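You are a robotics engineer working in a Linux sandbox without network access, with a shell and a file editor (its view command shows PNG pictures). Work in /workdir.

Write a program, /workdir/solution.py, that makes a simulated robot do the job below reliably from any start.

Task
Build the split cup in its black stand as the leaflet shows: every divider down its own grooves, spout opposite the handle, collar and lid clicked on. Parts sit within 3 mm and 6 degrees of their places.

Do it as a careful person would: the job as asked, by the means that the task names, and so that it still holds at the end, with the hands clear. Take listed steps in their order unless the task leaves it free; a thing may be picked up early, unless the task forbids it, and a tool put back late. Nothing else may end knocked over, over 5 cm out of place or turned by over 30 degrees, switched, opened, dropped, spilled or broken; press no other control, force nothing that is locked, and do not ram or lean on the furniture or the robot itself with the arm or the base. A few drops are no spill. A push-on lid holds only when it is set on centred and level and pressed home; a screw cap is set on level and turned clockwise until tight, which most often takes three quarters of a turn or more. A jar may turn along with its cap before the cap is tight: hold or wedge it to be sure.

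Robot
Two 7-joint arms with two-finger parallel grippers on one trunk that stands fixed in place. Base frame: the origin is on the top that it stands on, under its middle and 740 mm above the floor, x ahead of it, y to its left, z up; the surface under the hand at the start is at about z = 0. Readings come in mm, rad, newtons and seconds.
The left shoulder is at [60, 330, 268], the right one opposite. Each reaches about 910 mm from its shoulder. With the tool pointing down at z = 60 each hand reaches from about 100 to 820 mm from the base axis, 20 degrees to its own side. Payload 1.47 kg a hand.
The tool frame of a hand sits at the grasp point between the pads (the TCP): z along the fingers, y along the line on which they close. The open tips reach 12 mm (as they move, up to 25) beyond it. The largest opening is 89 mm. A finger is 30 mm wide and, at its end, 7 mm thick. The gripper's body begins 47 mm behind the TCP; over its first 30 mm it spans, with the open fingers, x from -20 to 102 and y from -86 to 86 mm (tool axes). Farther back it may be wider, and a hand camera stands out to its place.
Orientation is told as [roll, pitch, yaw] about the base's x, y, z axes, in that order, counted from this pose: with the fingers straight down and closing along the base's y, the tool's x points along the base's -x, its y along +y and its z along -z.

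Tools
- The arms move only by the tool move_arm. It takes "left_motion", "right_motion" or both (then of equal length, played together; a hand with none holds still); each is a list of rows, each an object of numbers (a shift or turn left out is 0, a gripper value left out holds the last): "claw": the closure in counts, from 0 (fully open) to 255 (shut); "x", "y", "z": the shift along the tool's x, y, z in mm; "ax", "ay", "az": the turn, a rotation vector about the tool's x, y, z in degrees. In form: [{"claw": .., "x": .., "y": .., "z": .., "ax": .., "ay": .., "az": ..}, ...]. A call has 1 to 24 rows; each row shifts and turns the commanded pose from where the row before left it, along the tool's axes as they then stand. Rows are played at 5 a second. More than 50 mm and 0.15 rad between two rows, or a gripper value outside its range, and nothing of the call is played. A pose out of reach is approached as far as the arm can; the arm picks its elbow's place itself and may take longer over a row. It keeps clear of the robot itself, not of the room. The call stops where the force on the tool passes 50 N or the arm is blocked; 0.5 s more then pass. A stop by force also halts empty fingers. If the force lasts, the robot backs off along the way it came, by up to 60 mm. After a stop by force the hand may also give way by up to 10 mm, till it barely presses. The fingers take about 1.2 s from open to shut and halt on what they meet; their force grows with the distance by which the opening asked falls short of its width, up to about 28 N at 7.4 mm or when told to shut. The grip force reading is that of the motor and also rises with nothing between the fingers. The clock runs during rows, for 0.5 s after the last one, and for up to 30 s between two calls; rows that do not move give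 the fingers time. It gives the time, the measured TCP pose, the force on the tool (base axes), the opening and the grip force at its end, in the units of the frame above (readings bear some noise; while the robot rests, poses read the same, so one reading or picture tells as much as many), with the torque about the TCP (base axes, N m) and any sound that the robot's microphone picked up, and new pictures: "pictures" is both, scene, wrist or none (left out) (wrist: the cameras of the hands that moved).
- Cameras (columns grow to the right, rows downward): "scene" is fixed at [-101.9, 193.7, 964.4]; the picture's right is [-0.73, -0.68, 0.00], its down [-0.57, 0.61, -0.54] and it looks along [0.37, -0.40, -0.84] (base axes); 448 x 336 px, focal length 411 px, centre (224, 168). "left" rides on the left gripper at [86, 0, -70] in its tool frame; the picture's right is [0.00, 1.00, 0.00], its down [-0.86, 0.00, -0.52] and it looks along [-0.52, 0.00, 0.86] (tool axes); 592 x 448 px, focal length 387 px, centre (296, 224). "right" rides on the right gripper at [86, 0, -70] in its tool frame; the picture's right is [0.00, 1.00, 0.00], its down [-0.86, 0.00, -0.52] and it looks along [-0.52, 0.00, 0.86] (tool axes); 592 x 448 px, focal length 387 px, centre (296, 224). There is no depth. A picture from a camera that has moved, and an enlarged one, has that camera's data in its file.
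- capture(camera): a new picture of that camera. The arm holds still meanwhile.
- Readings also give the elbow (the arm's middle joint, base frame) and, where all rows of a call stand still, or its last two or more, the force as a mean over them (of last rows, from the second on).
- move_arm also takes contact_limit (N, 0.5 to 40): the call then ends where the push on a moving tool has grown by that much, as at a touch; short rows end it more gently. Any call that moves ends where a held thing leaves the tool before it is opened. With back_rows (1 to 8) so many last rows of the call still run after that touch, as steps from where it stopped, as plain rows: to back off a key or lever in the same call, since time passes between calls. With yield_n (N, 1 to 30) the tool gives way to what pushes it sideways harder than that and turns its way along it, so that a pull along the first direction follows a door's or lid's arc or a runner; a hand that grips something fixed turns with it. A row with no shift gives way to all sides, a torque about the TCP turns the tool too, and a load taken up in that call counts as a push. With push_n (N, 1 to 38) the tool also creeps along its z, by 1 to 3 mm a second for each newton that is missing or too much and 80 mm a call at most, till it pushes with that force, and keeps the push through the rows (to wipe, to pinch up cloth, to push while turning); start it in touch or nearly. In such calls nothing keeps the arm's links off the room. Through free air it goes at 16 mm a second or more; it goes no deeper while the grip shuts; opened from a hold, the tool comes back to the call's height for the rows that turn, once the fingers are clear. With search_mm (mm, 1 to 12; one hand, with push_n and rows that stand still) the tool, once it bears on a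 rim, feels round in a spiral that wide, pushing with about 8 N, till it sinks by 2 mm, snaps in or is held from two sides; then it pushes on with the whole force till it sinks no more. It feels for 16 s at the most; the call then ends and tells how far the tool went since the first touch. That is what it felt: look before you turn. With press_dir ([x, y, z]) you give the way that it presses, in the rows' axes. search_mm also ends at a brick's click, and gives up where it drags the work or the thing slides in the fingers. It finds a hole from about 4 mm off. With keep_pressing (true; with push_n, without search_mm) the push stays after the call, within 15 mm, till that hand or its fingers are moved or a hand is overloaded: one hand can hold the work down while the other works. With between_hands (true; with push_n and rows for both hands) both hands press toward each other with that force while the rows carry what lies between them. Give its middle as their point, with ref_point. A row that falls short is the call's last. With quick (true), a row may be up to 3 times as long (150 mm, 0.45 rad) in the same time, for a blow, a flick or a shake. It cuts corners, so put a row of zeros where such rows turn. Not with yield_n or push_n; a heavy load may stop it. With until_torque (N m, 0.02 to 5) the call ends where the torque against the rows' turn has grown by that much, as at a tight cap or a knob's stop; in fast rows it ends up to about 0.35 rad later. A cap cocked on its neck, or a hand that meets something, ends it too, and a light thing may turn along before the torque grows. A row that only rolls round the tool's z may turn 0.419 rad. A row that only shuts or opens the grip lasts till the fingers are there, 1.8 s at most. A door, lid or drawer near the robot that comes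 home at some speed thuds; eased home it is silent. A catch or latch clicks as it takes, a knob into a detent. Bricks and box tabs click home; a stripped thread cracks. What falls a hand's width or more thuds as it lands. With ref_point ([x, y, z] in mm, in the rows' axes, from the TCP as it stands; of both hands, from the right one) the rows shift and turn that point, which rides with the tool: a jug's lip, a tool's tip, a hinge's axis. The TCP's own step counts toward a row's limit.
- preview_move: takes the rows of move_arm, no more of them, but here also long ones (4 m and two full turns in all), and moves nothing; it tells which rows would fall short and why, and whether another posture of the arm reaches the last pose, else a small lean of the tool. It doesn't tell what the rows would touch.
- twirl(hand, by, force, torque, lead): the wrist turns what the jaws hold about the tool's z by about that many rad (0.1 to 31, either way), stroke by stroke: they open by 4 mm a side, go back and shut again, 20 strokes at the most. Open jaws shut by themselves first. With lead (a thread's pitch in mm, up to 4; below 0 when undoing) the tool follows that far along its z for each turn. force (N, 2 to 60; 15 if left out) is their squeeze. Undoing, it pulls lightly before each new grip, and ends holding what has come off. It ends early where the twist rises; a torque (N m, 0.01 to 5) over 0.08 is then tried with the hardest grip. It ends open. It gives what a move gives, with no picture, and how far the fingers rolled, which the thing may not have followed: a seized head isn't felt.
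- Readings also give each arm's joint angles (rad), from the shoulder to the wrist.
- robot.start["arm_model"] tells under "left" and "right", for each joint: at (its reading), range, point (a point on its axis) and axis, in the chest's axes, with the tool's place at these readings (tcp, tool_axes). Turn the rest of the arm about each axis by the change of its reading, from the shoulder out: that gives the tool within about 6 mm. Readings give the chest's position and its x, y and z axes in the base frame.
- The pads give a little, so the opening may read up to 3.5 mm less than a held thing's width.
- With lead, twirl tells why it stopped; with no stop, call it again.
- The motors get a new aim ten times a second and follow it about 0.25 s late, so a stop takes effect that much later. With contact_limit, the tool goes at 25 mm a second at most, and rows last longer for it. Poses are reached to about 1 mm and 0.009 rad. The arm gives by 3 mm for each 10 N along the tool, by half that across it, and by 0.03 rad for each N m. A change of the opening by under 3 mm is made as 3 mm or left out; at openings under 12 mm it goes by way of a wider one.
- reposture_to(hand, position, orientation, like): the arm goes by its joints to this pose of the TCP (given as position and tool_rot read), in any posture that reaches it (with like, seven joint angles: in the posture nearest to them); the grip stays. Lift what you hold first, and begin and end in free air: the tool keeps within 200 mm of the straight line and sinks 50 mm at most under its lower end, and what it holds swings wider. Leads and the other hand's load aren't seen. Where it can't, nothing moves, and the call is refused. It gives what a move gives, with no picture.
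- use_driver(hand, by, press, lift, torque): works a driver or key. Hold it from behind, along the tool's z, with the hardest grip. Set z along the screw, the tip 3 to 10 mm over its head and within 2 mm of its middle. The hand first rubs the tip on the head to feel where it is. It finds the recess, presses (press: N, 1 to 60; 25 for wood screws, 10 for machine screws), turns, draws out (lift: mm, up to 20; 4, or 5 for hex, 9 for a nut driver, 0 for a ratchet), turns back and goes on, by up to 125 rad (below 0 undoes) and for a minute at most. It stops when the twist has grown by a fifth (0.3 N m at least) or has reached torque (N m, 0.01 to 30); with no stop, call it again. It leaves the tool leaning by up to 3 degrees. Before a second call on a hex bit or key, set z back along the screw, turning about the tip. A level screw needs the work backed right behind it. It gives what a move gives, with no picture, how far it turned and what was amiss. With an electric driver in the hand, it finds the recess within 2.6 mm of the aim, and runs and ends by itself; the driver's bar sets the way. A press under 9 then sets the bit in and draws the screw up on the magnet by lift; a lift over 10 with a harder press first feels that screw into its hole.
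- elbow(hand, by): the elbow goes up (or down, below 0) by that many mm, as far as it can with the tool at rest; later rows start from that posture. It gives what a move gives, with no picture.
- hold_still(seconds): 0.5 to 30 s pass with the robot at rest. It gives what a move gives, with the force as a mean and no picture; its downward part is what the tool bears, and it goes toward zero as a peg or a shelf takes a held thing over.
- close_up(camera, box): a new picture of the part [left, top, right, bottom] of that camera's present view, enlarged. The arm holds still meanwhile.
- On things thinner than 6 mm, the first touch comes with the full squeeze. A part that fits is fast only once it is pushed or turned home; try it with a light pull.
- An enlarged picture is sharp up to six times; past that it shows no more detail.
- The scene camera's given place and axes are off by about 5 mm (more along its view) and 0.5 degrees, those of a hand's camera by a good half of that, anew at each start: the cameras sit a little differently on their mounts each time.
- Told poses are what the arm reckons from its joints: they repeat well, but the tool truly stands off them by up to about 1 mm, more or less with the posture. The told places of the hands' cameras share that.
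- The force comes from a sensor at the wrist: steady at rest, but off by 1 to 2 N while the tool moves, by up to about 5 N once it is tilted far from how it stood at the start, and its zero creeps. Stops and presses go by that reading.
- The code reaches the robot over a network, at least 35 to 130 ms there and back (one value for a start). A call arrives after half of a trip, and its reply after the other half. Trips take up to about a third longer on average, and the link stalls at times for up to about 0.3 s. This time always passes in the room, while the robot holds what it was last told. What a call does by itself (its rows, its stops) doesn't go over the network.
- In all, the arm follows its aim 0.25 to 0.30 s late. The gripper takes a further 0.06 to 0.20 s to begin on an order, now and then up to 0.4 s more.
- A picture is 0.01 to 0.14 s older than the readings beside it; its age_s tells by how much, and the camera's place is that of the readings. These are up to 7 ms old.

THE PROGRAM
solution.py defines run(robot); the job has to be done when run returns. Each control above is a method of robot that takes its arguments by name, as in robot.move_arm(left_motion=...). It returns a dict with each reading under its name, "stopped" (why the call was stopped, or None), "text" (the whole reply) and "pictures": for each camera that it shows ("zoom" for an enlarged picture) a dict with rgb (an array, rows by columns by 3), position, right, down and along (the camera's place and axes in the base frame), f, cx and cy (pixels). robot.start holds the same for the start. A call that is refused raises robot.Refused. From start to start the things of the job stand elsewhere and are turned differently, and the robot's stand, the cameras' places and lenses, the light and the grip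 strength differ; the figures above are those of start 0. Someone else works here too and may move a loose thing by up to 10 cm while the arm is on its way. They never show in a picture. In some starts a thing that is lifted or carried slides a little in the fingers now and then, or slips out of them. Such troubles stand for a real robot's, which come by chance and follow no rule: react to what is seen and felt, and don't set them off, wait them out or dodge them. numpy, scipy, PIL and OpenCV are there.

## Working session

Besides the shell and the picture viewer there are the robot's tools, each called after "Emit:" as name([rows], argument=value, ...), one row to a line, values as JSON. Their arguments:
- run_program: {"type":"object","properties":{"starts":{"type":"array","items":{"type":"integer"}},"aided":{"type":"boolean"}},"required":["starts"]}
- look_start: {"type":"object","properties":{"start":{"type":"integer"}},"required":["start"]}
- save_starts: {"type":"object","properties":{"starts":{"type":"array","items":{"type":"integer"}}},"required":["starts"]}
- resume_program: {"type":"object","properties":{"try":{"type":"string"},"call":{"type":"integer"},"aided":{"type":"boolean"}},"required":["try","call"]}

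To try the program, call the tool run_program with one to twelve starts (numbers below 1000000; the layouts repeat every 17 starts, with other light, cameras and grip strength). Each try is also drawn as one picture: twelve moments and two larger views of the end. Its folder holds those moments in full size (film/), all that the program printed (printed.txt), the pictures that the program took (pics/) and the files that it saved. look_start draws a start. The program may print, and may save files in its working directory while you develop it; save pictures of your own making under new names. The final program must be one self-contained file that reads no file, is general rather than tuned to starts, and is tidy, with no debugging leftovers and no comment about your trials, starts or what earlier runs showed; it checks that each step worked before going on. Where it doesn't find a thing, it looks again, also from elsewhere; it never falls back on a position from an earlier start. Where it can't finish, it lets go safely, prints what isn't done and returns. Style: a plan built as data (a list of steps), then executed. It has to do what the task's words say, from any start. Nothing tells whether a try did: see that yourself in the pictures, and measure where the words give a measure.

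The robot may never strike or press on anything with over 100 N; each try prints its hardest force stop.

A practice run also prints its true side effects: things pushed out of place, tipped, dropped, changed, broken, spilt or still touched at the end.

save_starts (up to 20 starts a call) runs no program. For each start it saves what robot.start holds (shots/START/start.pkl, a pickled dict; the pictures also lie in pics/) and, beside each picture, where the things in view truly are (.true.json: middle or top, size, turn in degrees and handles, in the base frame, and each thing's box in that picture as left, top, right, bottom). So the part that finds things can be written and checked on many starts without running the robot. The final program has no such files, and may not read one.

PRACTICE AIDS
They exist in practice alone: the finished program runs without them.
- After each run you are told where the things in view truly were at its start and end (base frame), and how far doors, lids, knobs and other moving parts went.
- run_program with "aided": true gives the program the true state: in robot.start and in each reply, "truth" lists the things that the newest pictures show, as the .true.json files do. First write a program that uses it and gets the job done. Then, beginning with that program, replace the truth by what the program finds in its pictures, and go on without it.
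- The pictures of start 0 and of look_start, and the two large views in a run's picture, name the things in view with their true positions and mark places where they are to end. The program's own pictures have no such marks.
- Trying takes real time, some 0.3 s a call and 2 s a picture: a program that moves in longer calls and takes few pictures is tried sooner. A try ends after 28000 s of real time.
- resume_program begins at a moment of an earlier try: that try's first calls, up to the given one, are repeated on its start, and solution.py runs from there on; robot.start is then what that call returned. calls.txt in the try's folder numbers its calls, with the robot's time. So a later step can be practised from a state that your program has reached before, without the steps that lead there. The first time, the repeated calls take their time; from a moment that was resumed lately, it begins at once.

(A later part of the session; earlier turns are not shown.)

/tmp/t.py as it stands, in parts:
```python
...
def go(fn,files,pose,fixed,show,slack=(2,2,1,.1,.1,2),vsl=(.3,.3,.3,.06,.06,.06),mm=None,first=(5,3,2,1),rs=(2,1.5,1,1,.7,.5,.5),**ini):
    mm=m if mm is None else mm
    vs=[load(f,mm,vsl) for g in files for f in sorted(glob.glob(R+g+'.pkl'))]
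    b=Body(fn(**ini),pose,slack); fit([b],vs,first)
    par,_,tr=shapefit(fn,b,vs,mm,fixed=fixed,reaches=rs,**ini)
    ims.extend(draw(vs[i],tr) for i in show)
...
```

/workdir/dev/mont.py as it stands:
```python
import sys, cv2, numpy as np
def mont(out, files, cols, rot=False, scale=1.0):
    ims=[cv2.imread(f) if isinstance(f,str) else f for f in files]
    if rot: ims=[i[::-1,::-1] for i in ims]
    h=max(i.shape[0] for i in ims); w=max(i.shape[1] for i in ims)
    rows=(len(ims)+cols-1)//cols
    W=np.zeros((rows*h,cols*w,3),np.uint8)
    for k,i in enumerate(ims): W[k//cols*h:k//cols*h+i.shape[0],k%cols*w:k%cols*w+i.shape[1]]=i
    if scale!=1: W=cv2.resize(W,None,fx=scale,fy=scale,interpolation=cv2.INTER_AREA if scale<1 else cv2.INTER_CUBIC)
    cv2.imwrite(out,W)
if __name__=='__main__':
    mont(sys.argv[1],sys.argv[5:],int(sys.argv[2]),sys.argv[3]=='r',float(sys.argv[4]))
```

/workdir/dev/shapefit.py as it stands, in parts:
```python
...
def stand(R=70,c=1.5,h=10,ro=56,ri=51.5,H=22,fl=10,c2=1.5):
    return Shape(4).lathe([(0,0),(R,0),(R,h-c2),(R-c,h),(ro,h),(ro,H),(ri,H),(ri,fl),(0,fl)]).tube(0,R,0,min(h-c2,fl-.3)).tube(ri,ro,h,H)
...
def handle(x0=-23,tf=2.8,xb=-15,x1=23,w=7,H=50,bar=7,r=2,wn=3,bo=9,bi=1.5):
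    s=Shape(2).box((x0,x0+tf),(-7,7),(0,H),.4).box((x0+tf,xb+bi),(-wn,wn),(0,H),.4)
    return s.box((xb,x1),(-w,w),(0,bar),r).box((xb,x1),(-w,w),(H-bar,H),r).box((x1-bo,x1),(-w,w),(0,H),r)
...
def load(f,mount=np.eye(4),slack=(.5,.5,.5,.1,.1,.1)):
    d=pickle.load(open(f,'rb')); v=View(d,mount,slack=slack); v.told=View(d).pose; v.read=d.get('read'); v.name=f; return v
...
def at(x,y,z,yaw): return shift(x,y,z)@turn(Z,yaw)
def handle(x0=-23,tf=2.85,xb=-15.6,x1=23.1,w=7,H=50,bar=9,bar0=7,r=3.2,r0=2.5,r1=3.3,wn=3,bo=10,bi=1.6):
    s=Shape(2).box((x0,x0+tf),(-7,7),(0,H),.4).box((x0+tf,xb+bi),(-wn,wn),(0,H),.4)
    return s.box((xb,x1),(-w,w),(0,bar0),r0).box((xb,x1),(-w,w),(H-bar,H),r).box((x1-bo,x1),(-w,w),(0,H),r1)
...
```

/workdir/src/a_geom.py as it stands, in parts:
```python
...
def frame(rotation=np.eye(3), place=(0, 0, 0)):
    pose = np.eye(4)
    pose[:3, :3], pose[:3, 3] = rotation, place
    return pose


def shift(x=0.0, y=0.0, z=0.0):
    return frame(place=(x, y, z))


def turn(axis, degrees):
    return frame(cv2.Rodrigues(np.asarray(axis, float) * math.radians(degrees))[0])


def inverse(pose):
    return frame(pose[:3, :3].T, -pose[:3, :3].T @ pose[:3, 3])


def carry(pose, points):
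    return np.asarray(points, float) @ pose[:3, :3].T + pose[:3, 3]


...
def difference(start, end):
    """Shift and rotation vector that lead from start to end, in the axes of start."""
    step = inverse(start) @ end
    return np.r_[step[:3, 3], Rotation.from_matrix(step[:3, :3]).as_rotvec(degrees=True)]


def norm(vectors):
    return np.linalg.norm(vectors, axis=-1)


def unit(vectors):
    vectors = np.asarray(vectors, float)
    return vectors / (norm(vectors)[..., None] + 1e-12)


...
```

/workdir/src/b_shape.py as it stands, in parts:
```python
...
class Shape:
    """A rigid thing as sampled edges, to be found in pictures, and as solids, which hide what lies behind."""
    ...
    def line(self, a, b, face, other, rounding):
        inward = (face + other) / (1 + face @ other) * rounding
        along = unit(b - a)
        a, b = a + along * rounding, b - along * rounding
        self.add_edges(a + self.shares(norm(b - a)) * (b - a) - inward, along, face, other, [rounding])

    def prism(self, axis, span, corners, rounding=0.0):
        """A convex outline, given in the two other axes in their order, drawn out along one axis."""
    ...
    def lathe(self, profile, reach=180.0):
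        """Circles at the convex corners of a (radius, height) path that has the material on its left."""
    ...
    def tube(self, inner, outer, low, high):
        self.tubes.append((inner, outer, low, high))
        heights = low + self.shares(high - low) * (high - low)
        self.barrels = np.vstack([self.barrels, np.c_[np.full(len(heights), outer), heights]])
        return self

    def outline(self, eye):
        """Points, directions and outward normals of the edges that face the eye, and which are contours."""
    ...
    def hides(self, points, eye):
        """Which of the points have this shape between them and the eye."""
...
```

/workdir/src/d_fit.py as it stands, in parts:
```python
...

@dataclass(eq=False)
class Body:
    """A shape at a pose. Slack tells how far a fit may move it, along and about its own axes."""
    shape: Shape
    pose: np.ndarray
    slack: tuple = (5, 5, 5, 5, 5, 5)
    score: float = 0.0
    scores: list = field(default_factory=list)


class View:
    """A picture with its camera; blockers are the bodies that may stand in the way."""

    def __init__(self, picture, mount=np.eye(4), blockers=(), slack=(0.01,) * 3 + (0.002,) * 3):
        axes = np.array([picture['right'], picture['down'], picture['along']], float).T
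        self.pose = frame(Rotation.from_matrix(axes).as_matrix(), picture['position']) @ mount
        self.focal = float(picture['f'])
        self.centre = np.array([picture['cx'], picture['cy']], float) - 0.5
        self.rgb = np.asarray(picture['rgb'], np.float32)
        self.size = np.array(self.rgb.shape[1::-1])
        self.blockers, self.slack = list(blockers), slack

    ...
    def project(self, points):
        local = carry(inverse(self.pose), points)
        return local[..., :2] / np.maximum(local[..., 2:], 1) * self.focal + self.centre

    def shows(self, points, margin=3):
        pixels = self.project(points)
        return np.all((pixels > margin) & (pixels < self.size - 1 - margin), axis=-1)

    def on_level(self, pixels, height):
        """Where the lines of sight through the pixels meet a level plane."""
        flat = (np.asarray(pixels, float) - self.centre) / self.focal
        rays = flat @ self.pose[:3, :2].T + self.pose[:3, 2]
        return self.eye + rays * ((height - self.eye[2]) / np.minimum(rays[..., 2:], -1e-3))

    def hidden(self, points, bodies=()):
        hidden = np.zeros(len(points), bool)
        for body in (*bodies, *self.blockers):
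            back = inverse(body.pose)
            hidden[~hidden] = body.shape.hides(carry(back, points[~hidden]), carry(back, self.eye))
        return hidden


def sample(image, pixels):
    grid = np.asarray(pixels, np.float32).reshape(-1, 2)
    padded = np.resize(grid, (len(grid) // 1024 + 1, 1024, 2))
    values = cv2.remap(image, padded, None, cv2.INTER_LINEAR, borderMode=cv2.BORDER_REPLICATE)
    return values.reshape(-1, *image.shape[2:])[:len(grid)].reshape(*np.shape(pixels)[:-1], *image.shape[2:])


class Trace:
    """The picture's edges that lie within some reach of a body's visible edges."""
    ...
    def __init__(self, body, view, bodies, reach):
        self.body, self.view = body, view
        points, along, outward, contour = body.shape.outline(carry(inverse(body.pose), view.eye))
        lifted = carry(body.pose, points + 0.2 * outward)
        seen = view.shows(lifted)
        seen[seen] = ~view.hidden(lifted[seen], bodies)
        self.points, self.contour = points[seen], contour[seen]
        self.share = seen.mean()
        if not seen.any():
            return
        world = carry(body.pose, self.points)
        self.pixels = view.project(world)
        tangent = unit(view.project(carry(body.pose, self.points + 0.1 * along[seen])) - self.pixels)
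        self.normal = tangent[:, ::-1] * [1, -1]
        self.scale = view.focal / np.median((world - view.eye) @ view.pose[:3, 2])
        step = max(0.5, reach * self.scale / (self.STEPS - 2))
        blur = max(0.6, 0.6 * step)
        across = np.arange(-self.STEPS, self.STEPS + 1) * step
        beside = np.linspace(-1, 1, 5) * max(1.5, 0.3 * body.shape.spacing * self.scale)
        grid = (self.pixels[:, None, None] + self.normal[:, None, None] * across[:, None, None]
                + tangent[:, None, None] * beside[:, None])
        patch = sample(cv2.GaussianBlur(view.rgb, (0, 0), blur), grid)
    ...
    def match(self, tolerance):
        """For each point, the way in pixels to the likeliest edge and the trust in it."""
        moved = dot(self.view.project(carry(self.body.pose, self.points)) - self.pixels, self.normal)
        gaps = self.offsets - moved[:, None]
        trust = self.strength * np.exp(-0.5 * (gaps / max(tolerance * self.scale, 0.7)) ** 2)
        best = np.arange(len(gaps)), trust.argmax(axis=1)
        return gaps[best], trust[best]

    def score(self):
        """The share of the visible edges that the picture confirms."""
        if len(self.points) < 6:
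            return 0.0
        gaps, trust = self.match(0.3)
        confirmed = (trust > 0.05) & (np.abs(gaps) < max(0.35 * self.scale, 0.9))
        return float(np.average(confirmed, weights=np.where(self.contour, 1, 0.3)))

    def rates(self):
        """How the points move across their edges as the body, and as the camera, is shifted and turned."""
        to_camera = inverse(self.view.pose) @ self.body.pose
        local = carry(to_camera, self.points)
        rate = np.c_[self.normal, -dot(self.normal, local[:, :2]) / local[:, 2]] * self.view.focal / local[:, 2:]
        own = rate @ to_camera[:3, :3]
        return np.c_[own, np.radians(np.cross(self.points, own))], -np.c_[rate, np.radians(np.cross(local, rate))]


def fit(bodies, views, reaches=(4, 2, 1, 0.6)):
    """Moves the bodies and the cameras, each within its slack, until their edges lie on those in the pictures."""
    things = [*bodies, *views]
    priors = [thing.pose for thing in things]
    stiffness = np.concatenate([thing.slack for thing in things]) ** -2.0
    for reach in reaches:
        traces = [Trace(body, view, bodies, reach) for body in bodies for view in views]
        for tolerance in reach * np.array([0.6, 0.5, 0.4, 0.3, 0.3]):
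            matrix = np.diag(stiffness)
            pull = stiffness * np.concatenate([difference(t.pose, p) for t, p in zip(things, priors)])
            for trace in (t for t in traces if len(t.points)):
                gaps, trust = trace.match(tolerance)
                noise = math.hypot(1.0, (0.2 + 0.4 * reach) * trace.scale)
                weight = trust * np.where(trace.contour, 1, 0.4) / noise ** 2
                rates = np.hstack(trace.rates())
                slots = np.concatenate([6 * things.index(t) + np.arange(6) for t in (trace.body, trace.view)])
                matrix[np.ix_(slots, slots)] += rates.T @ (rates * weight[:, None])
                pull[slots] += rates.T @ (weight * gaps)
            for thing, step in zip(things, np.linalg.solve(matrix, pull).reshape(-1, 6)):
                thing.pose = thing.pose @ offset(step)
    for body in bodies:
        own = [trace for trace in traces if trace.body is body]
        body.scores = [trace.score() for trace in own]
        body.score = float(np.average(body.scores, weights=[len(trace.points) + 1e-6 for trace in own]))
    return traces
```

```bash
cd /workdir && export OMP_NUM_THREADS=1 OPENBLAS_NUM_THREADS=1 && cat runs/006_start*/printed.txt | cut -c1-200; cat > /tmp/t2.py <<'E'
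exec(open('/tmp/t.py').read().split('go(collar')[0])
def tool(v,side='right'): return frame(Rotation.from_euler('xyz',v.read[side+'_tool_rot']).as_matrix()@np.diag([-1.,1,-1]),v.read[side+'_position'])
np.set_printoptions(precision=2,suppress=True,linewidth=200,sign=' ',floatmode='fixed')
cmds=[{}, {}] + [dict(x=.25)] * 5 + [dict(x=-.25)] * 3 + [dict(y=.25)] * 5 + [dict(y=-.25)] * 3 + [dict(z=2), dict(z=2), dict(z=2, y=.3), dict(z=2, y=-.3), dict(z=2, x=.3), dict(z=2, x=-.3), dict(z=1), dict(z=1), {}, dict(z=-5), dict(z=5), {}]
c=np.zeros(3)
for k,f in enumerate(sorted(glob.glob(R+'006_start15/step*.pkl'))):
    v=load(f,m,(.001,)*6); b=Body(stand(h=12,c=2,c2=2,ri=51.75,fl=8),at(357.8,-209,0,0),(3,3,3,.5,.5,.001)); fit([b],[v],(1.5,.8,.5))
    T=tool(v)
    if k==0: T0=T; C=inverse(T)@v.told; b0=b.pose
    c+=[cmds[k].get(a,0) for a in 'xyz']
    print(c,'read',difference(T0,T),'cam',difference(T0,v.told@inverse(C)),'obj',difference(b0,b.pose)[:3])
for s in (15,1):
  for f in sorted(glob.glob(R+f'006_start{s}/sv*.pkl')):
    v=load(f); print(f[-14:],(inverse(tool(v,'left' if 'left' in f else 'right'))@v.told)[:3,3])
E
python3 /tmp/t2.py; cd runs; python3 ../dev/mont.py /tmp/a.png 3 n 1 006_start16/sv_left{0,1,2}.png 006_start16/sv_right{2,1,0}.png
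```

```text
[ 0.00  0.00  0.00] read [ 0.00  0.00  0.00  0.00  0.00  0.00] cam [ 0.00 -0.00  0.00  0.00 -0.00 -0.00] obj [ 0.00  0.00  0.00]
[ 0.00  0.00  0.00] read [ 0.00  0.00  0.00  0.00  0.00  0.00] cam [-0.01  0.01 -0.01 -0.01 -0.00 -0.00] obj [-0.00 -0.02  0.04]
[ 0.25  0.00  0.00] read [ 0.00  0.00  0.00  0.00  0.00  0.00] cam [-0.01  0.01 -0.01 -0.01 -0.00 -0.00] obj [-0.01 -0.02  0.03]
[ 0.50  0.00  0.00] read [ 0.00  0.00  0.00  0.00  0.00  0.00] cam [-0.00  0.01 -0.00 -0.01 -0.00 -0.00] obj [-0.01 -0.01  0.02]
[ 0.75  0.00  0.00] read [ 0.00  0.00  0.00  0.00  0.00  0.00] cam [-0.01  0.01 -0.01 -0.01 -0.00 -0.00] obj [-0.01 -0.01  0.03]
[ 1.00  0.00  0.00] read [ 1.30 -0.40  0.10  0.00  0.00  0.00] cam [ 1.39 -0.41  0.10  0.01 -0.00 -0.00] obj [ 0.08 -0.10 -0.00]
[ 1.25  0.00  0.00] read [ 1.30 -0.40  0.10  0.00  0.00  0.00] cam [ 1.41 -0.40  0.01  0.01  0.01 -0.01] obj [ 0.11 -0.11  0.02]
[ 1.00  0.00  0.00] read [ 1.30 -0.40  0.10  0.00  0.00  0.00] cam [ 1.40 -0.40  0.11  0.01  0.00 -0.01] obj [ 0.11 -0.10 -0.05]
[ 0.75  0.00  0.00] read [ 1.30 -0.40  0.10  0.00  0.00  0.00] cam [ 1.40 -0.40  0.11  0.01  0.00 -0.01] obj [ 0.11 -0.09 -0.04]
[ 0.50  0.00  0.00] read [ 0.50 -0.60 -0.10  0.00  0.00 -0.05] cam [ 0.51 -0.78  0.01 -0.01  0.01 -0.01] obj [ 0.06 -0.20  0.03]
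[ 0.50  0.25  0.00] read [ 0.10  0.40  0.20  0.00  0.00 -0.05] cam [-0.01  0.26  0.19  0.01 -0.00  0.01] obj [ 0.01 -0.17 -0.10]
[ 0.50  0.50  0.00] read [-0.00  0.30  0.20  0.00  0.00  0.00] cam [-0.01  0.19  0.19  0.01 -0.01  0.00] obj [-0.00 -0.18 -0.09]
[ 0.50  0.75  0.00] read [ 0.90  0.70  0.30  0.00  0.00 -0.05] cam [ 0.57  0.70  0.07 -0.00 -0.02  0.00] obj [-0.41 -0.25  0.06]
[ 0.50  1.00  0.00] read [ 0.90  0.60  0.20  0.00 -0.06 -0.06] cam [ 0.58  0.62 -0.02 -0.00 -0.02 -0.01] obj [-0.35 -0.24  0.15]
[ 0.50  1.25  0.00] read [ 0.90  0.60  0.20  0.00 -0.06 -0.06] cam [ 0.58  0.61 -0.03 -0.00 -0.02 -0.00] obj [-0.35 -0.24  0.15]
[ 0.50  1.00  0.00] read [ 0.90  0.60  0.20  0.00 -0.06 -0.06] cam [ 0.58  0.61 -0.03 -0.00 -0.02 -0.00] obj [-0.35 -0.24  0.15]
[ 0.50  0.75  0.00] read [ 0.90  0.60  0.20  0.00 -0.06 -0.06] cam [ 0.58  0.62 -0.03 -0.00 -0.02 -0.01] obj [-0.35 -0.24  0.15]
[ 0.50  0.50  0.00] read [ 0.90  0.60  0.20  0.00 -0.06 -0.06] cam [ 0.58  0.62 -0.03 -0.00 -0.02 -0.01] obj [-0.35 -0.24  0.15]
[ 0.50  0.50  2.00] read [ 0.80  0.60  2.30  0.00 -0.06 -0.06] cam [ 1.05  0.50  2.14 -0.00 -0.04  0.00] obj [ 0.15 -0.09  0.18]
[ 0.50  0.50  4.00] read [ 0.79  0.60  4.50  0.00 -0.06 -0.06] cam [ 0.87  0.61  4.47  0.00 -0.02 -0.00] obj [-0.02 -0.18 -0.12]
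[ 0.50  0.80  6.00] read [ 0.69  0.70  6.20  0.00 -0.06 -0.06] cam [ 0.86  0.83  6.26 -0.00 -0.03 -0.02] obj [ 0.01 -0.40  0.09]
[ 0.50  0.50  8.00] read [ 0.79  0.60  7.50  0.00 -0.06 -0.06] cam [ 0.75  0.62  7.56  0.00 -0.03 -0.02] obj [ 0.05 -0.14 -0.04]
[  0.80   0.50  10.00] read [ 0.88  0.60  9.90  0.00 -0.06 -0.06] cam [ 0.87  0.61  9.78  0.01 -0.01 -0.02] obj [ 0.08 -0.15  0.05]
[  0.50   0.50  12.00] read [ 0.78  0.50 11.90  0.00 -0.06 -0.06] cam [ 0.84  0.83 11.95  0.01 -0.03 -0.03] obj [ 0.04 -0.37  0.06]
[  0.50   0.50  13.00] read [ 0.77  0.70 13.10  0.00 -0.06 -0.06] cam [ 0.67  0.61 12.99  0.01 -0.00 -0.01] obj [-0.00 -0.12  0.08]
[  0.50   0.50  14.00] read [ 0.57  0.70 14.20  0.00 -0.06 -0.06] cam [ 0.84  0.74 14.27 -0.00 -0.02 -0.02] obj [ 0.21 -0.22 -0.10]
[  0.50   0.50  14.00] read [ 0.67  0.70 14.00  0.00 -0.06 -0.06] cam [ 0.87  0.73 14.10  0.01 -0.00 -0.03] obj [ 0.15 -0.25 -0.07]
[ 0.50  0.50  9.00] read [ 0.48  0.70  9.10  0.00 -0.06 -0.06] cam [ 0.39  0.70  8.91  0.00  0.00 -0.00] obj [-0.10 -0.14 -0.07]
[  0.50   0.50  14.00] read [-0.33  0.20 14.70  0.00 -0.06 -0.06] cam [-0.08  0.03 14.54 -0.00 -0.04 -0.01] obj [ 0.09 -0.04  0.11]
[  0.50   0.50  14.00] read [-0.23  0.20 14.40  0.00 -0.06 -0.06] cam [ 0.07  0.09 14.19  0.01 -0.00 -0.00] obj [ 0.08 -0.05  0.16]
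5/sv_left0.pkl [ 85.51  -0.92 -69.20]
5/sv_left1.pkl [ 85.77  -0.62 -69.48]
5/sv_left2.pkl [ 85.48  -1.02 -69.88]
/sv_right0.pkl [ 86.02   0.48 -69.85]
/sv_right1.pkl [ 86.22   0.48 -69.27]
/sv_right2.pkl [ 86.47   0.77 -69.37]
1/sv_left0.pkl [ 85.68  -0.45 -69.13]
1/sv_left1.pkl [ 85.90  -0.70 -69.53]
1/sv_left2.pkl [ 85.66  -1.06 -69.53]
/sv_right0.pkl [ 84.63  -0.09 -66.31]
/sv_right1.pkl [ 84.56   0.19 -66.40]
/sv_right2.pkl [ 84.91   0.56 -66.02]
```

View /tmp/a.png

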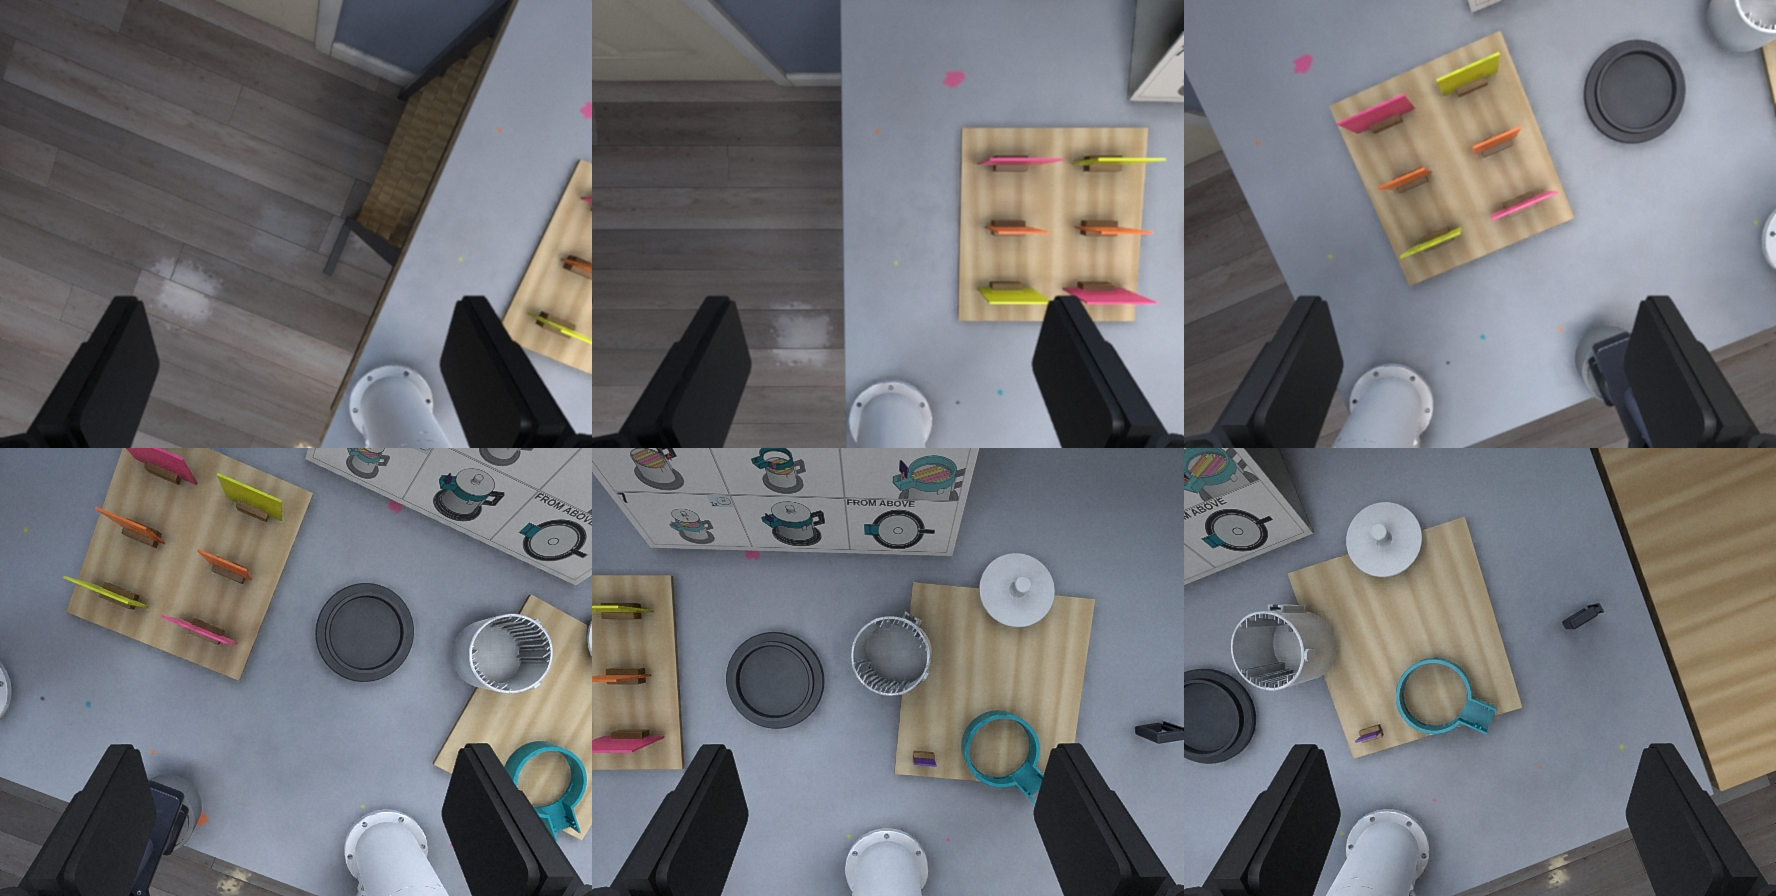

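```bash
cd /workdir && export OMP_NUM_THREADS=1 OPENBLAS_NUM_THREADS=1
cat > src/c_parts.py <<'E'
# ---------------------------------------------------------------- the parts
# A part's origin is under its middle and its axes are those of the built cup: x points to the handle.

SIDES = (-1, 1)
GROOVE_PITCH = 12.5
RIB_TIPS = (39.75, 35.7, 26.7)


def stand_shape():
    profile = [(70, 0), (70, 10), (68, 12), (56, 12), (56, 22), (51.75, 22), (51.75, 8)]
    return Shape(4).lathe(profile).tube(0, 70, 2, 10).tube(51.75, 56, 12, 22)


def cup_shape(ribs=True):
    shape = Shape(2.5 if ribs else 4)
    shape.lathe([(49, 0), (49, 79), (48, 80), (46, 80), (46, 0)]).tube(46, 49, 0, 79).tube(0, 49, 0, 4)
    for (k, tip), side, end, face in itertools.product(enumerate(RIB_TIPS), SIDES, SIDES, SIDES):
        groove = side * (k + 0.5) * GROOVE_PITCH
        wall = math.sqrt(46.3 ** 2 - (abs(groove + 3 * face) - 1.25) ** 2)
        if ribs:
            section = [(1.75, 4), (4.25, 4), (4.25, 79), (3.35, 79), (1.75, 75)]
            shape.prism(0, (end * tip, end * wall), [(groove + face * y, z) for y, z in section])
        else:
            corner = np.array([end * tip, groove + 4.25 * face, 79])
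            shape.line(corner, corner + X * end * (wall - tip), Z, Y * face, 0)
            shape.line(corner, corner - Z * 75, -X * end, Y * face, 0)
    shape.box((47, 50.1), (-10.5, 10.5), (15, 64))
    for side in SIDES:
        shape.box((50.1, 57.1), (side * 7.5, side * 10.5), (15, 64), 0.4)
        shape.box((54.1, 57.1), (side * 3.5, side * 7.5), (15, 64), 0.4)
    return shape.prism(1, (-52, -47.5), [(-7.5, 60), (7.5, 60), (7.5, 74.2), (4.1, 78.7), (-4.1, 78.7), (-7.5, 74.2)])


def divider_shape(half):
    corners = [(2 - half, 0), (half - 2, 0), (half, 3), (half, 75), (-half, 75), (-half, 3)]
    return Shape(2).prism(1, (-1.55, 1.55), corners)


def handle_shape():
    shape = Shape(2).box((-23, -20.15), (-7, 7), (0, 50), 0.4).box((-20.15, -14), (-3, 3), (0, 50), 0.4)
    for xs, zs in (((-15.6, 23.15), (0, 7)), ((-15.6, 23.15), (41, 50)), ((13.1, 23.15), (0, 50))):
        shape.box(xs, (-7, 7), zs, 3.2)
    return shape


def collar_shape():
    shape = Shape().lathe([(50, 0), (52.35, 0), (52.35, 1)]).lathe([(47, 10), (45, 10), (45, 7)])
    shape.lathe([(52.35, 0), (52.35, 27.9), (51.4, 29), (47, 29), (47, 0)], reach=158)
    shape.tube(47, 52.35, 0, 27.9).tube(45, 52.35, 7, 10).box((-88, -49), (-19, 19), (7, 9.5), 0.4)
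    for side in SIDES:
        shape.box((-88, -47), (side * 16.05, side * 18.95), (9.5, 28.95), 0.4)
        for xs in ((-77.6, -75.1), (-71.1, -68.6)):
            shape.box(xs, (side * 12.5, side * 16.5), (9, 27), 0.4)
    return shape


def comb_shape():
    shape = Shape(1.5).box((-1.5, 1.5), (-15.4, 15.4), (11, 34), 0.4)
    for y in np.linspace(-15.4, 12.2, 6):
        shape.box((-1.5, 1.5), (y, y + 3.2), (0, 12), 0.4)
    return shape


def lid_shape():
    shape = Shape(3).lathe([(0, 0), (45.7, 0), (46.7, 1.5), (46.7, 6), (52.4, 6), (52.4, 9.4), (0, 9.4)])
    shape.lathe([(8, 22.5), (10.8, 22.5), (10.8, 31.9), (0, 31.9)])
    return shape.tube(0, 46.7, 1.5, 6).tube(0, 52.4, 6, 9.4).tube(0, 10.8, 22.5, 31.9)


def leaflet_shape():
    """The lowest row of panels; the origin is under the middle of the sheet's foot, x points to its back."""
    shape = Shape(8)
    up, front = LEAFLET_SLOPE, np.cross(LEAFLET_SLOPE, Y)
    for y in (-210, -203, -68, 68, 203, 210):
        shape.line(Y * y, Y * y + up * 110, front, -front + 0.1 * Y, 0)
    for height in (0, 8, 94):
        shape.line(up * height - Y * 210, up * height + Y * 210, front, -front + 0.1 * up, 0)
    return shape


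def tip_reach(opening):
    """How far the fingertips stand beyond the TCP; they swing on 55 mm links."""
    return math.sqrt(55 ** 2 - (opening / 2 - 9) ** 2) - 30.5


def finger_shape(opening):
    shape = Shape(1.5)
    layers = ((0.15, 1.3, 14.7, -0.2, 2.7), (1.3, 6.15, 17.3, -0.8, 3.3), (6.15, 13.3, 9, -8, 5.5))
    for side, (inner, outer, half, end, corner) in itertools.product(SIDES, layers):
        end += tip_reach(opening)
        rim = [(half, end - 48), (half, end - 0.83 * corner),
               (half - 0.29 * corner, end - 0.29 * corner), (half - 0.83 * corner, end)]
        shape.prism(1, side * (opening / 2 + np.array([inner, outer])), rim + [(-x, z) for x, z in rim[::-1]])
    shape.edges = shape.edges[shape.edges[:, 2] > tip_reach(opening) - 38]
    return shape


LEAFLET_SLOPE = unit([0.5, 0, 0.866])


@dataclass(eq=False)
class Kind:
    """What the program knows about one sort of part."""
    name: str
    colour: str
    shape: Shape
    rests: list                                     # the turns in which it usually lies
    period: float                                   # it looks the same after this turn about z; 0 if round
    lookalikes: list = field(default_factory=list)  # poses in which it looks nearly the same
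    count: int = 1
    sketch: Shape = None                            # a lighter shape for searching

    def __post_init__(self):
        self.sketch = self.sketch or self.shape
        points = self.shape.edges[:, :3]
        self.middle = (points.min(axis=0) + points.max(axis=0)) / 2
        self.radius = norm(points - self.middle).max()


UPRIGHT = [np.eye(4)]
HALF_TURN = turn(Z, 180)
STAND = Kind('stand', 'black', stand_shape(), UPRIGHT, 0)
CUP = Kind('cup', 'white', cup_shape(), UPRIGHT, 360, [HALF_TURN], sketch=cup_shape(ribs=False))
PINK, YELLOW, ORANGE = DIVIDERS = [
    Kind(f'{colour} divider', colour, divider_shape(half), UPRIGHT + [turn(X, 90)], 180, count=2)
    for colour, half in (('pink', 44.55), ('yellow', 40.55), ('orange', 31.55))]
HANDLE = Kind('handle', 'black', handle_shape(), UPRIGHT + [turn(X, 90)], 360, [shift(z=50) @ turn(X, 180)])
COLLAR = Kind('collar', 'teal', collar_shape(), UPRIGHT, 360)
COMB = Kind('comb', 'purple', comb_shape(), UPRIGHT + [turn(Y, 90)], 180)
LID = Kind('lid', 'white', lid_shape(), UPRIGHT, 0)
LEAFLET = Kind('leaflet', 'white', leaflet_shape(), UPRIGHT, 360)
KINDS = [STAND, CUP, *DIVIDERS, COLLAR, LID, COMB, HANDLE]


E
python3 - <<'E'
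s=open('/workdir/src/d_fit.py').read()
s=s.replace('''    def __init__(self, picture, mount=np.eye(4), blockers=(), slack=(0.01,) * 3 + (0.002,) * 3):
        axes = np.array([picture['right'], picture['down'], picture['along']], float).T
        self.pose = frame(Rotation.from_matrix(axes).as_matrix(), picture['position']) @ mount
''','''    def __init__(self, picture, pose, blockers=(), slack=FIXED):
        self.pose = pose
''')
s=s.replace('''@dataclass(eq=False)
class Body:''','''FIXED = (0.01, 0.01, 0.01, 0.002, 0.002, 0.002)


@dataclass(eq=False)
class Body:''')
s=s.replace('''    score: float = 0.0
''','''    score: float = 0.0
    evidence: float = 0.0
''')
s=s.replace('''class View:''','''def told_pose(picture):
    axes = np.array([picture['right'], picture['down'], picture['along']], float).T
    return frame(Rotation.from_matrix(axes).as_matrix(), picture['position'])


class View:''')
s=s.replace('''        self.points, self.contour = points[seen], contour[seen]
        self.share = seen.mean()
''','''        self.points, self.weight = points[seen], np.where(contour, 1, 0.4)[seen]
''')
s=s.replace('''        tangent = unit(view.project(carry(body.pose, self.points + 0.1 * along[seen])) - self.pixels)
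''','''        along = along[seen] @ body.pose[:3, :3].T
        self.weight *= norm(np.cross(along, unit(world - view.eye)))
        self.inside = view.project(carry(body.pose, self.points - 0.9 * outward[seen]))
        tangent = unit(view.project(world + 0.1 * along) - self.pixels)
''')
a=s.index('    def score(self):'); b=s.index('    def rates(self):')
s=s[:a]+'''    def score(self):
        """The share of the visible edges that the picture confirms."""
        if len(self.points) < 6:
            return 0.0
        gaps, trust = self.match(0.3)
        confirmed = (trust > 0.05) & (np.abs(gaps) < max(0.35 * self.scale, 0.9))
        return float(np.average(confirmed, weights=self.weight))

'''+s[b:]
s=s.replace("weight = trust * np.where(trace.contour, 1, 0.4) / noise ** 2","weight = trust * trace.weight / noise ** 2")
s=s.replace('''        body.score = float(np.average(body.scores, weights=[len(trace.points) + 1e-6 for trace in own]))
''','''        lengths = [trace.weight.sum() * body.shape.spacing + 1e-6 for trace in own]
        body.score = float(np.average(body.scores, weights=lengths))
        body.evidence = (body.score - 0.55) * sum(lengths)
''')
open('/workdir/src/d_fit.py','w').write(s)
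E
cat > src/e_find.py <<'E'
# ---------------------------------------------------------------- finding things in a picture

HUES = {'pink': (335, 24, 0.33), 'orange': (18, 13, 0.5), 'yellow': (63, 17, 0.45),
        'teal': (184, 20, 0.42), 'purple': (272, 26, 0.33)}


def colour_mask(rgb, colour):
    hue, saturation, value = cv2.split(cv2.cvtColor(cv2.GaussianBlur(rgb, (0, 0), 0.7), cv2.COLOR_RGB2HSV))
    usual = np.percentile(value, 65)
    if colour == 'black':
        return (value < 0.68 * usual) & (saturation * value < 0.2 * usual)
    if colour == 'white':
        return (value > 0.45 * usual) & (saturation < 0.3)
    middle, spread, least = HUES[colour]
    return (np.abs((hue - middle + 180) % 360 - 180) < spread) & (saturation > least) & (saturation * value > 18)


def on_table(place):
    return 20 < place[0] < 720 and abs(place[1]) < 900


class Matcher:
    """Slides outlines over a reduced picture and rates how well edges of the same direction lie under them."""
    BINS, BORDER = 12, 64

    def __init__(self, view, colour, factor=1.0):
        self.view, self.factor = view, factor
        rgb = cv2.resize(view.rgb, None, fx=factor, fy=factor, interpolation=cv2.INTER_AREA)
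        self.mask = colour_mask(rgb, colour).astype(np.uint8)
        smooth = cv2.GaussianBlur(rgb, (0, 0), 0.7)
        du, dv = (cv2.Sobel(smooth, cv2.CV_32F, k, 1 - k) / 8 for k in (1, 0))
        uu, uv, vv = dot(du, du), dot(du, dv), dot(dv, dv)
        strength = np.sqrt(uu + vv) + 1e-3
        strength = strength ** 2 / (strength ** 2 + 16) * cv2.dilate(self.mask, np.ones((5, 5), np.uint8))
        maps = []
        for angle in np.arange(self.BINS) * math.pi / self.BINS:
            c, s = math.cos(angle), math.sin(angle)
            response = strength * ((c * c * uu + 2 * c * s * uv + s * s * vv) / (uu + vv + 1e-3)) ** 4
            maps.append(np.pad(cv2.GaussianBlur(response, (0, 0), 0.7), self.BORDER, constant_values=0.2))
        self.maps = np.array(maps, np.float32)

    def slide(self, shape, pose, middle, reach):
        """The best rating within reach mm of a pose, and the pose moved level to where it is got."""
        view = self.view
        eye = carry(inverse(pose), view.eye)
        points, along, outward, contour = shape.outline(eye)
        seen = np.flatnonzero(~shape.hides(points + 0.2 * outward, eye))
        weight = (np.where(contour, 1, 0.3) * norm(np.cross(along, unit(points - eye))))[seen]
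        length = weight.sum()
        seen = seen[np.searchsorted(np.cumsum(weight), (np.arange(120) + 0.5) * length / 120)]
        pixels = view.project(carry(pose, points[seen]))
        tangent = view.project(carry(pose, points[seen] + 0.1 * along[seen])) - pixels
        bins = np.rint(np.arctan2(tangent[:, 0], -tangent[:, 1]) * self.BINS / math.pi).astype(int) % self.BINS
        centre = carry(pose, middle)
        half = min(int(reach * self.factor * view.focal / ((centre - view.eye) @ view.pose[:3, 2])) + 1, 31)
        windows = np.lib.stride_tricks.sliding_window_view(self.maps, (2 * half + 1,) * 2, axis=(1, 2))
        corners = np.rint((pixels + 0.5) * self.factor - 0.5).astype(int) + self.BORDER - half
        corners = np.clip(corners, 0, np.array(windows.shape[2:0:-1]) - 1)
        ratings = windows[bins, corners[:, 1], corners[:, 0]].mean(axis=0)
        row, column = np.unravel_index(ratings.argmax(), ratings.shape)
        found = view.on_level(view.project(centre) + np.array([column - half, row - half]) / self.factor, centre[2])
        return ratings.max(), length * shape.spacing, shift(*(found - centre)) @ pose

    def blobs(self, height, smallest, largest):
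        """Places of the patches of this colour whose area in square mm lies between the bounds."""
        joined = cv2.morphologyEx(self.mask, cv2.MORPH_CLOSE, np.ones((3, 3), np.uint8))
        _, _, stats, centres = cv2.connectedComponentsWithStats(joined)
        places = self.view.on_level((centres[1:] + 0.5) / self.factor - 0.5, height)
        areas = stats[1:, 4] * ((places - self.view.eye) @ self.view.pose[:3, 2] / self.view.focal / self.factor) ** 2
        return [places[k] for k in np.argsort(-areas) if smallest < areas[k] < largest and on_table(places[k])]


def resting_poses(kind, rests, step, tipped):
    """Poses in which a part may lie with its middle over the origin: level, or tipped by a board's edge."""
    tips = [np.eye(4)] + [turn(turn(Z, way)[:3, 0], 8) for way in range(0, 360, 60) if tipped]
    poses = []
    for rest, tip in itertools.product(rests, tips):
        period = kind.period if abs(rest[2, 2]) > 0.999 else 360
        for yaw in np.arange(0, max(period, 1), step):
            pose = tip @ turn(Z, yaw) @ rest @ shift(*-kind.middle)
            lowest = np.min(carry(pose, kind.sketch.edges[:, :3])[:, 2] - kind.sketch.edges[:, 12])
            poses.append(shift(z=4.5 - min(lowest, pose[2, 3])) @ pose)
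    return poses


def rate_poses(matcher, kind, poses, place, reach):
    """Poses about a place as (rating, pose), the likeliest first."""
    pixel = matcher.view.project(place)
    rated = []
    for pose in poses:
        x, y, _ = matcher.view.on_level(pixel, carry(pose, kind.middle)[2])
        rated.append(matcher.slide(kind.sketch, shift(x, y) @ pose, kind.middle, reach))
    rated.sort(key=lambda item: (0.3 - item[0]) * item[1] ** 0.25)
    return [(rating, pose) for rating, _, pose in rated]


def sightings(view, kind, rests):
    """Places in a wide picture at which a part of this kind may lie, the likeliest first."""
    matcher = Matcher(view, kind.colour)
    if kind in (STAND, CUP, LID):
        pixels = np.stack(np.meshgrid(*(np.arange(25, size, 54) for size in view.size)), axis=-1).reshape(-1, 2)
        seeds, reach = [p for p in view.on_level(pixels, kind.middle[2]) if on_table(p)], 45
        poses = resting_poses(kind, rests, 45, False)
    else:
        seeds = matcher.blobs(kind.middle[2], 0.04 * kind.radius ** 2, 4 * kind.radius ** 2)[:12]
        poses, reach = resting_poses(kind, rests, 8, False), 0.5 * kind.radius
    seeds = [seed for seed in seeds if not view.hidden(seed[None])[0]]
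    best = sorted((rate_poses(matcher, kind, poses, seed, reach)[0] for seed in seeds), key=lambda item: -item[0])
    found = []
    for rating, pose in best:
        place = carry(pose, kind.middle)
        if all(norm(place - other) > 30 for _, other in found):
            found.append((rating, place))
    return found


def colour_share(kind, trace):
    if len(trace.points) < 6:
        return 0.0
    mask = colour_mask(trace.view.rgb, kind.colour).astype(np.float32)
    return float(np.average(sample(mask, trace.inside), weights=trace.weight))


def refine(kind, pose, views, slack=(6, 6, 6, 6, 6, 8), reaches=(4, 2.5, 1.5, 0.8, 0.6)):
    """Fits a part from a guess; a wrong colour lowers the score."""
    body = Body(kind.shape, pose, slack)
    traces = fit([body], views, reaches)
    doubt = min(1.0, max(colour_share(kind, trace) for trace in traces) / 0.6)
    body.score, body.evidence = body.score * doubt, body.evidence * doubt
    return body


def recognise(view, kind, place, rests):
    """The best fit of a part about a place in an enlarged picture."""
    factor = min(1.0, norm(place - view.eye) / view.focal / (0.5 + 0.01 * kind.radius))
    poses = resting_poses(kind, rests, 6, kind in (CUP, COLLAR, LID))
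    starts = []
    for _, pose in rate_poses(Matcher(view, kind.colour, factor), kind, poses, place, 20):
        if len(starts) < 4 and all(norm(difference(pose, other)) > 10 for other in starts):
            starts.append(pose)
    best = max((refine(kind, pose, [view]) for pose in starts), key=lambda body: body.evidence)
    return settle_lookalikes(kind, best, [view])


def settle_lookalikes(kind, body, views):
    others = [refine(kind, body.pose @ other, views, reaches=(1, 0.6)) for other in kind.lookalikes]
    return max([body, *others], key=lambda fitted: fitted.score)


def find_leaflet(views):
    """The leaflet's pose, or None; it faces the robot."""
    best_rating, best = 0.36, None
    for view in views:
        matcher = Matcher(view, 'white')
        for x, y, yaw in itertools.product(range(440, 660, 50), range(-600, 601, 50), range(-12, 13, 2)):
            if view.shows([x, y, 0], -100):
                rating, _, pose = matcher.slide(LEAFLET.shape, shift(x, y) @ turn(Z, yaw), 0 * Z, 26)
                if rating > best_rating:
                    best_rating, best = rating, pose
    return best


def camera_mount(pictures, guess, opening):
    """Where a hand's camera sits in the tool frame, told by the open fingers in its pictures."""
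    fingers = finger_shape(opening)
    brightest = dict(pictures[0], rgb=np.mean([picture['rgb'] for picture in pictures], axis=0))
    view = View(brightest, guess)
    starts = [Body(fingers, guess @ shift(x, y) @ inverse(guess), (4, 4, 4, 0.2, 0.2, 0.2))
              for x, y in itertools.product((-5, 0, 5), repeat=2)]
    for body in starts:
        fit([body], [view], (4, 3, 2, 1, 0.6))
    best = max(starts, key=lambda body: body.score)
    best.slack = (4, 4, 4, 0.3, 0.3, 0.3)
    fit([best], [View(picture, guess) for picture in pictures], (0.8, 0.5))
    return inverse(best.pose) @ guess, best.score


E
cat > dev/common.py <<'E'
import os
os.environ['OMP_NUM_THREADS']=os.environ['OPENBLAS_NUM_THREADS']='1'
import pickle,glob,sys,json,time
for f in sorted(glob.glob('/workdir/src/*.py')): exec(compile(open(f).read(),f,'exec'))
sys.path.insert(0,'/workdir/dev')
from mont import mont
np.set_printoptions(precision=2,suppress=True,linewidth=200)
R='/workdir/runs/'
def tool(read,side): return frame(Rotation.from_euler('xyz',read[side+'_tool_rot']).as_matrix()@np.diag([-1.,1,-1]),read[side+'_position'])
def draw(view,bodies,up=1):
    im=cv2.resize(view.rgb[:,:,::-1].astype(np.uint8),None,fx=up,fy=up,interpolation=cv2.INTER_CUBIC)
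    for b in bodies:
        t=Trace(b,view,bodies,.6)
        if len(t.points):
            g,tr=t.match(.3); ok=(tr>.05)&(np.abs(g)<max(.35*t.scale,.9))
            for p,o in zip((t.pixels+.5)*up-.5,ok): cv2.circle(im,tuple(int(round(v*16)) for v in p),16,(0,200,0) if o else (0,0,255),-1,cv2.LINE_AA,4)
    return im
E
cat > /tmp/t.py <<'E'
exec(open('/workdir/dev/common.py').read())
C=frame([[0,-.856,-.517],[1,0,0],[0,-.517,.856]],[86,0,-69.5])
for s in (15,1,2,16):
    views=[]
    for side in ('left','right'):
        ps=[pickle.load(open(f,'rb')) for f in sorted(glob.glob(R+f'006_start{s}/sv_{side}*.pkl'))]
        g=inverse(tool(ps[0]['read'],side))@told_pose(ps[0]); t=time.time()
        M,sc=camera_mount(ps,g,88.8); print(s,side,difference(C,M),round(sc,2),ps[0]['read'][side+'_width'],round(time.time()-t,1))
        views+=[View(p,tool(p['read'],side)@M,[Body(finger_shape(88.8),tool(p['read'],side))]) for p in ps]
    t=time.time(); L=find_leaflet(views); print('leaflet',difference(np.eye(4),L),time.time()-t)
    if s in (15,2):
      for k in KINDS:
        t=time.time(); print(k.name,' | '.join(' '.join(f'{r:.2f}@{p[0]:.0f},{p[1]:.0f}' for r,p in sightings(v,k,k.rests)[:k.count+1]) for v in views[1:]),round(time.time()-t,1))
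mont('/tmp/a.png',[draw(v,[Body(LEAFLET.shape,L)]) for v in views[4:]],2)
E
python3 /tmp/t.py
```

```text
15 left [ 0.73  1.88  0.98 -0.08 -0.03  0.11] 0.88 88.8 0.5
15 right [ 2.6  -0.91 -4.63  0.01  0.19 -0.23] 0.95 88.8 0.6
leaflet [ 526.27 -211.09    0.      0.      0.     -2.  ] 4.11948823928833
stand 0.22@614,447 0.21@73,447 | 0.69@356,-204 0.22@198,552 | 0.65@358,-220 0.25@675,-344 | 0.76@361,-210 0.25@659,-388 | 0.76@361,-207 0.24@591,-87 0.6
cup 0.32@106,329 0.25@517,-25 | 0.30@102,287 0.25@98,-269 | 0.57@376,-449 0.46@233,-536 | 0.55@380,-456 0.43@365,-222 | 0.42@381,-455 0.37@235,-493 5.2
pink divider 0.68@432,146 0.40@250,22 0.13@562,218 | 0.69@432,161 0.66@250,31 0.09@572,213 | 0.23@653,-348 | 0.54@248,33 | 0.67@253,33 0.64@436,164 0.8
yellow divider 0.56@434,32 0.53@248,158 | 0.72@249,161 0.48@434,31 |  | 0.63@435,33 | 0.70@252,160 0.48@436,34 0.7
orange divider 0.57@340,156 0.54@340,28 0.39@438,168 | 0.66@340,161 0.64@341,31 0.39@260,32 |  | 0.54@341,34 0.33@423,42 0.25@259,35 | 0.69@343,165 0.66@344,34 0.43@263,27 1.1
collar  |  | 0.75@230,-551 0.14@538,-256 | 0.49@231,-552 0.19@679,-136 | 0.60@229,-553 0.16@588,-173 1.1
lid 0.41@69,320 0.28@532,-63 | 0.39@74,320 0.29@294,-342 | 0.77@433,-626 0.60@222,-530 | 0.79@434,-626 0.66@359,-207 | 0.53@360,-210 0.49@385,-509 0.8
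comb  |  | 0.50@221,-447 | 0.44@221,-448 0.15@625,-353 | 0.57@223,-450 0.6
handle 0.34@527,-26 0.31@424,226 | 0.54@322,-333 0.39@213,181 | 0.61@323,-341 0.40@189,-522 | 0.67@326,-337 0.41@610,-40 | 0.64@326,-334 0.42@547,-214 4.2
1 left [-0.05 -1.63 -2.4   0.06  0.2   0.1 ] 0.89 88.8 0.6
1 right [-1.37  2.35 -8.01  0.08 -0.27  0.13] 0.95 88.8 0.5
leaflet [ 523.3  -203.77    0.      0.      0.      0.  ] 4.091732740402222
2 left [ 1.21  0.94  0.15 -0.09  0.06 -0.09] 0.93 88.8 0.5
2 right [-0.38  0.11 -0.17 -0.14 -0.08 -0.2 ] 0.94 88.8 0.5
leaflet [ 526.19 -175.79    0.      0.      0.      4.  ] 4.506821155548096
stand 0.22@615,448 0.21@639,34 | 0.76@376,-180 0.21@543,-7 | 0.55@374,-190 0.22@591,-319 | 0.72@378,-186 0.21@107,111 | 0.74@376,-179 0.22@607,-165 0.8
cup 0.33@105,324 0.29@563,-25 | 0.42@369,-151 0.30@103,289 | 0.53@408,-415 0.42@354,-652 | 0.55@403,-417 0.42@367,-621 | 0.45@408,-423 0.40@369,-172 5.5
pink divider 0.71@451,160 0.52@269,33 0.13@576,278 | 0.66@452,166 0.65@268,36 0.09@573,215 |  | 0.51@263,40 | 0.66@269,37 0.45@454,167 0.8
yellow divider 0.74@451,33 0.51@266,162 | 0.67@268,165 0.66@452,35 |  | 0.53@450,39 | 0.66@452,37 0.63@269,167 0.7
orange divider 0.64@357,162 0.61@358,34 0.22@276,39 | 0.71@360,36 0.67@360,165 0.22@441,172 |  | 0.47@358,43 0.27@270,45 | 0.63@361,38 0.58@361,166 0.48@277,38 1.0
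collar  |  | 0.62@151,-602 | 0.10@216,-574 | 0.25@178,-603 0.15@599,-161 0.7
lid 0.42@66,319 0.32@171,449 | 0.61@377,-186 0.35@74,328 | 0.88@358,-660 0.69@422,-391 | 0.83@358,-662 0.68@403,-433 | 0.62@377,-183 0.53@416,-471 0.8
comb  |  | 0.30@232,-406 | 0.36@233,-411 |  0.5
handle 0.28@448,229 0.26@212,424 | 0.39@535,27 0.33@506,-11 | 0.74@178,-361 0.43@157,-650 | 0.73@178,-360 0.49@540,-174 | 0.41@436,-452 0.36@553,-179 4.2
16 left [-0.52 -1.25 -2.8  -0.02 -0.23  0.07] 0.92 88.8 0.5
16 right [-1.33 -0.71 -0.7   0.05  0.19  0.12] 0.95 88.8 0.5
leaflet [ 533.14 -212.5     0.      0.      0.     -2.  ] 4.1250574588775635
```

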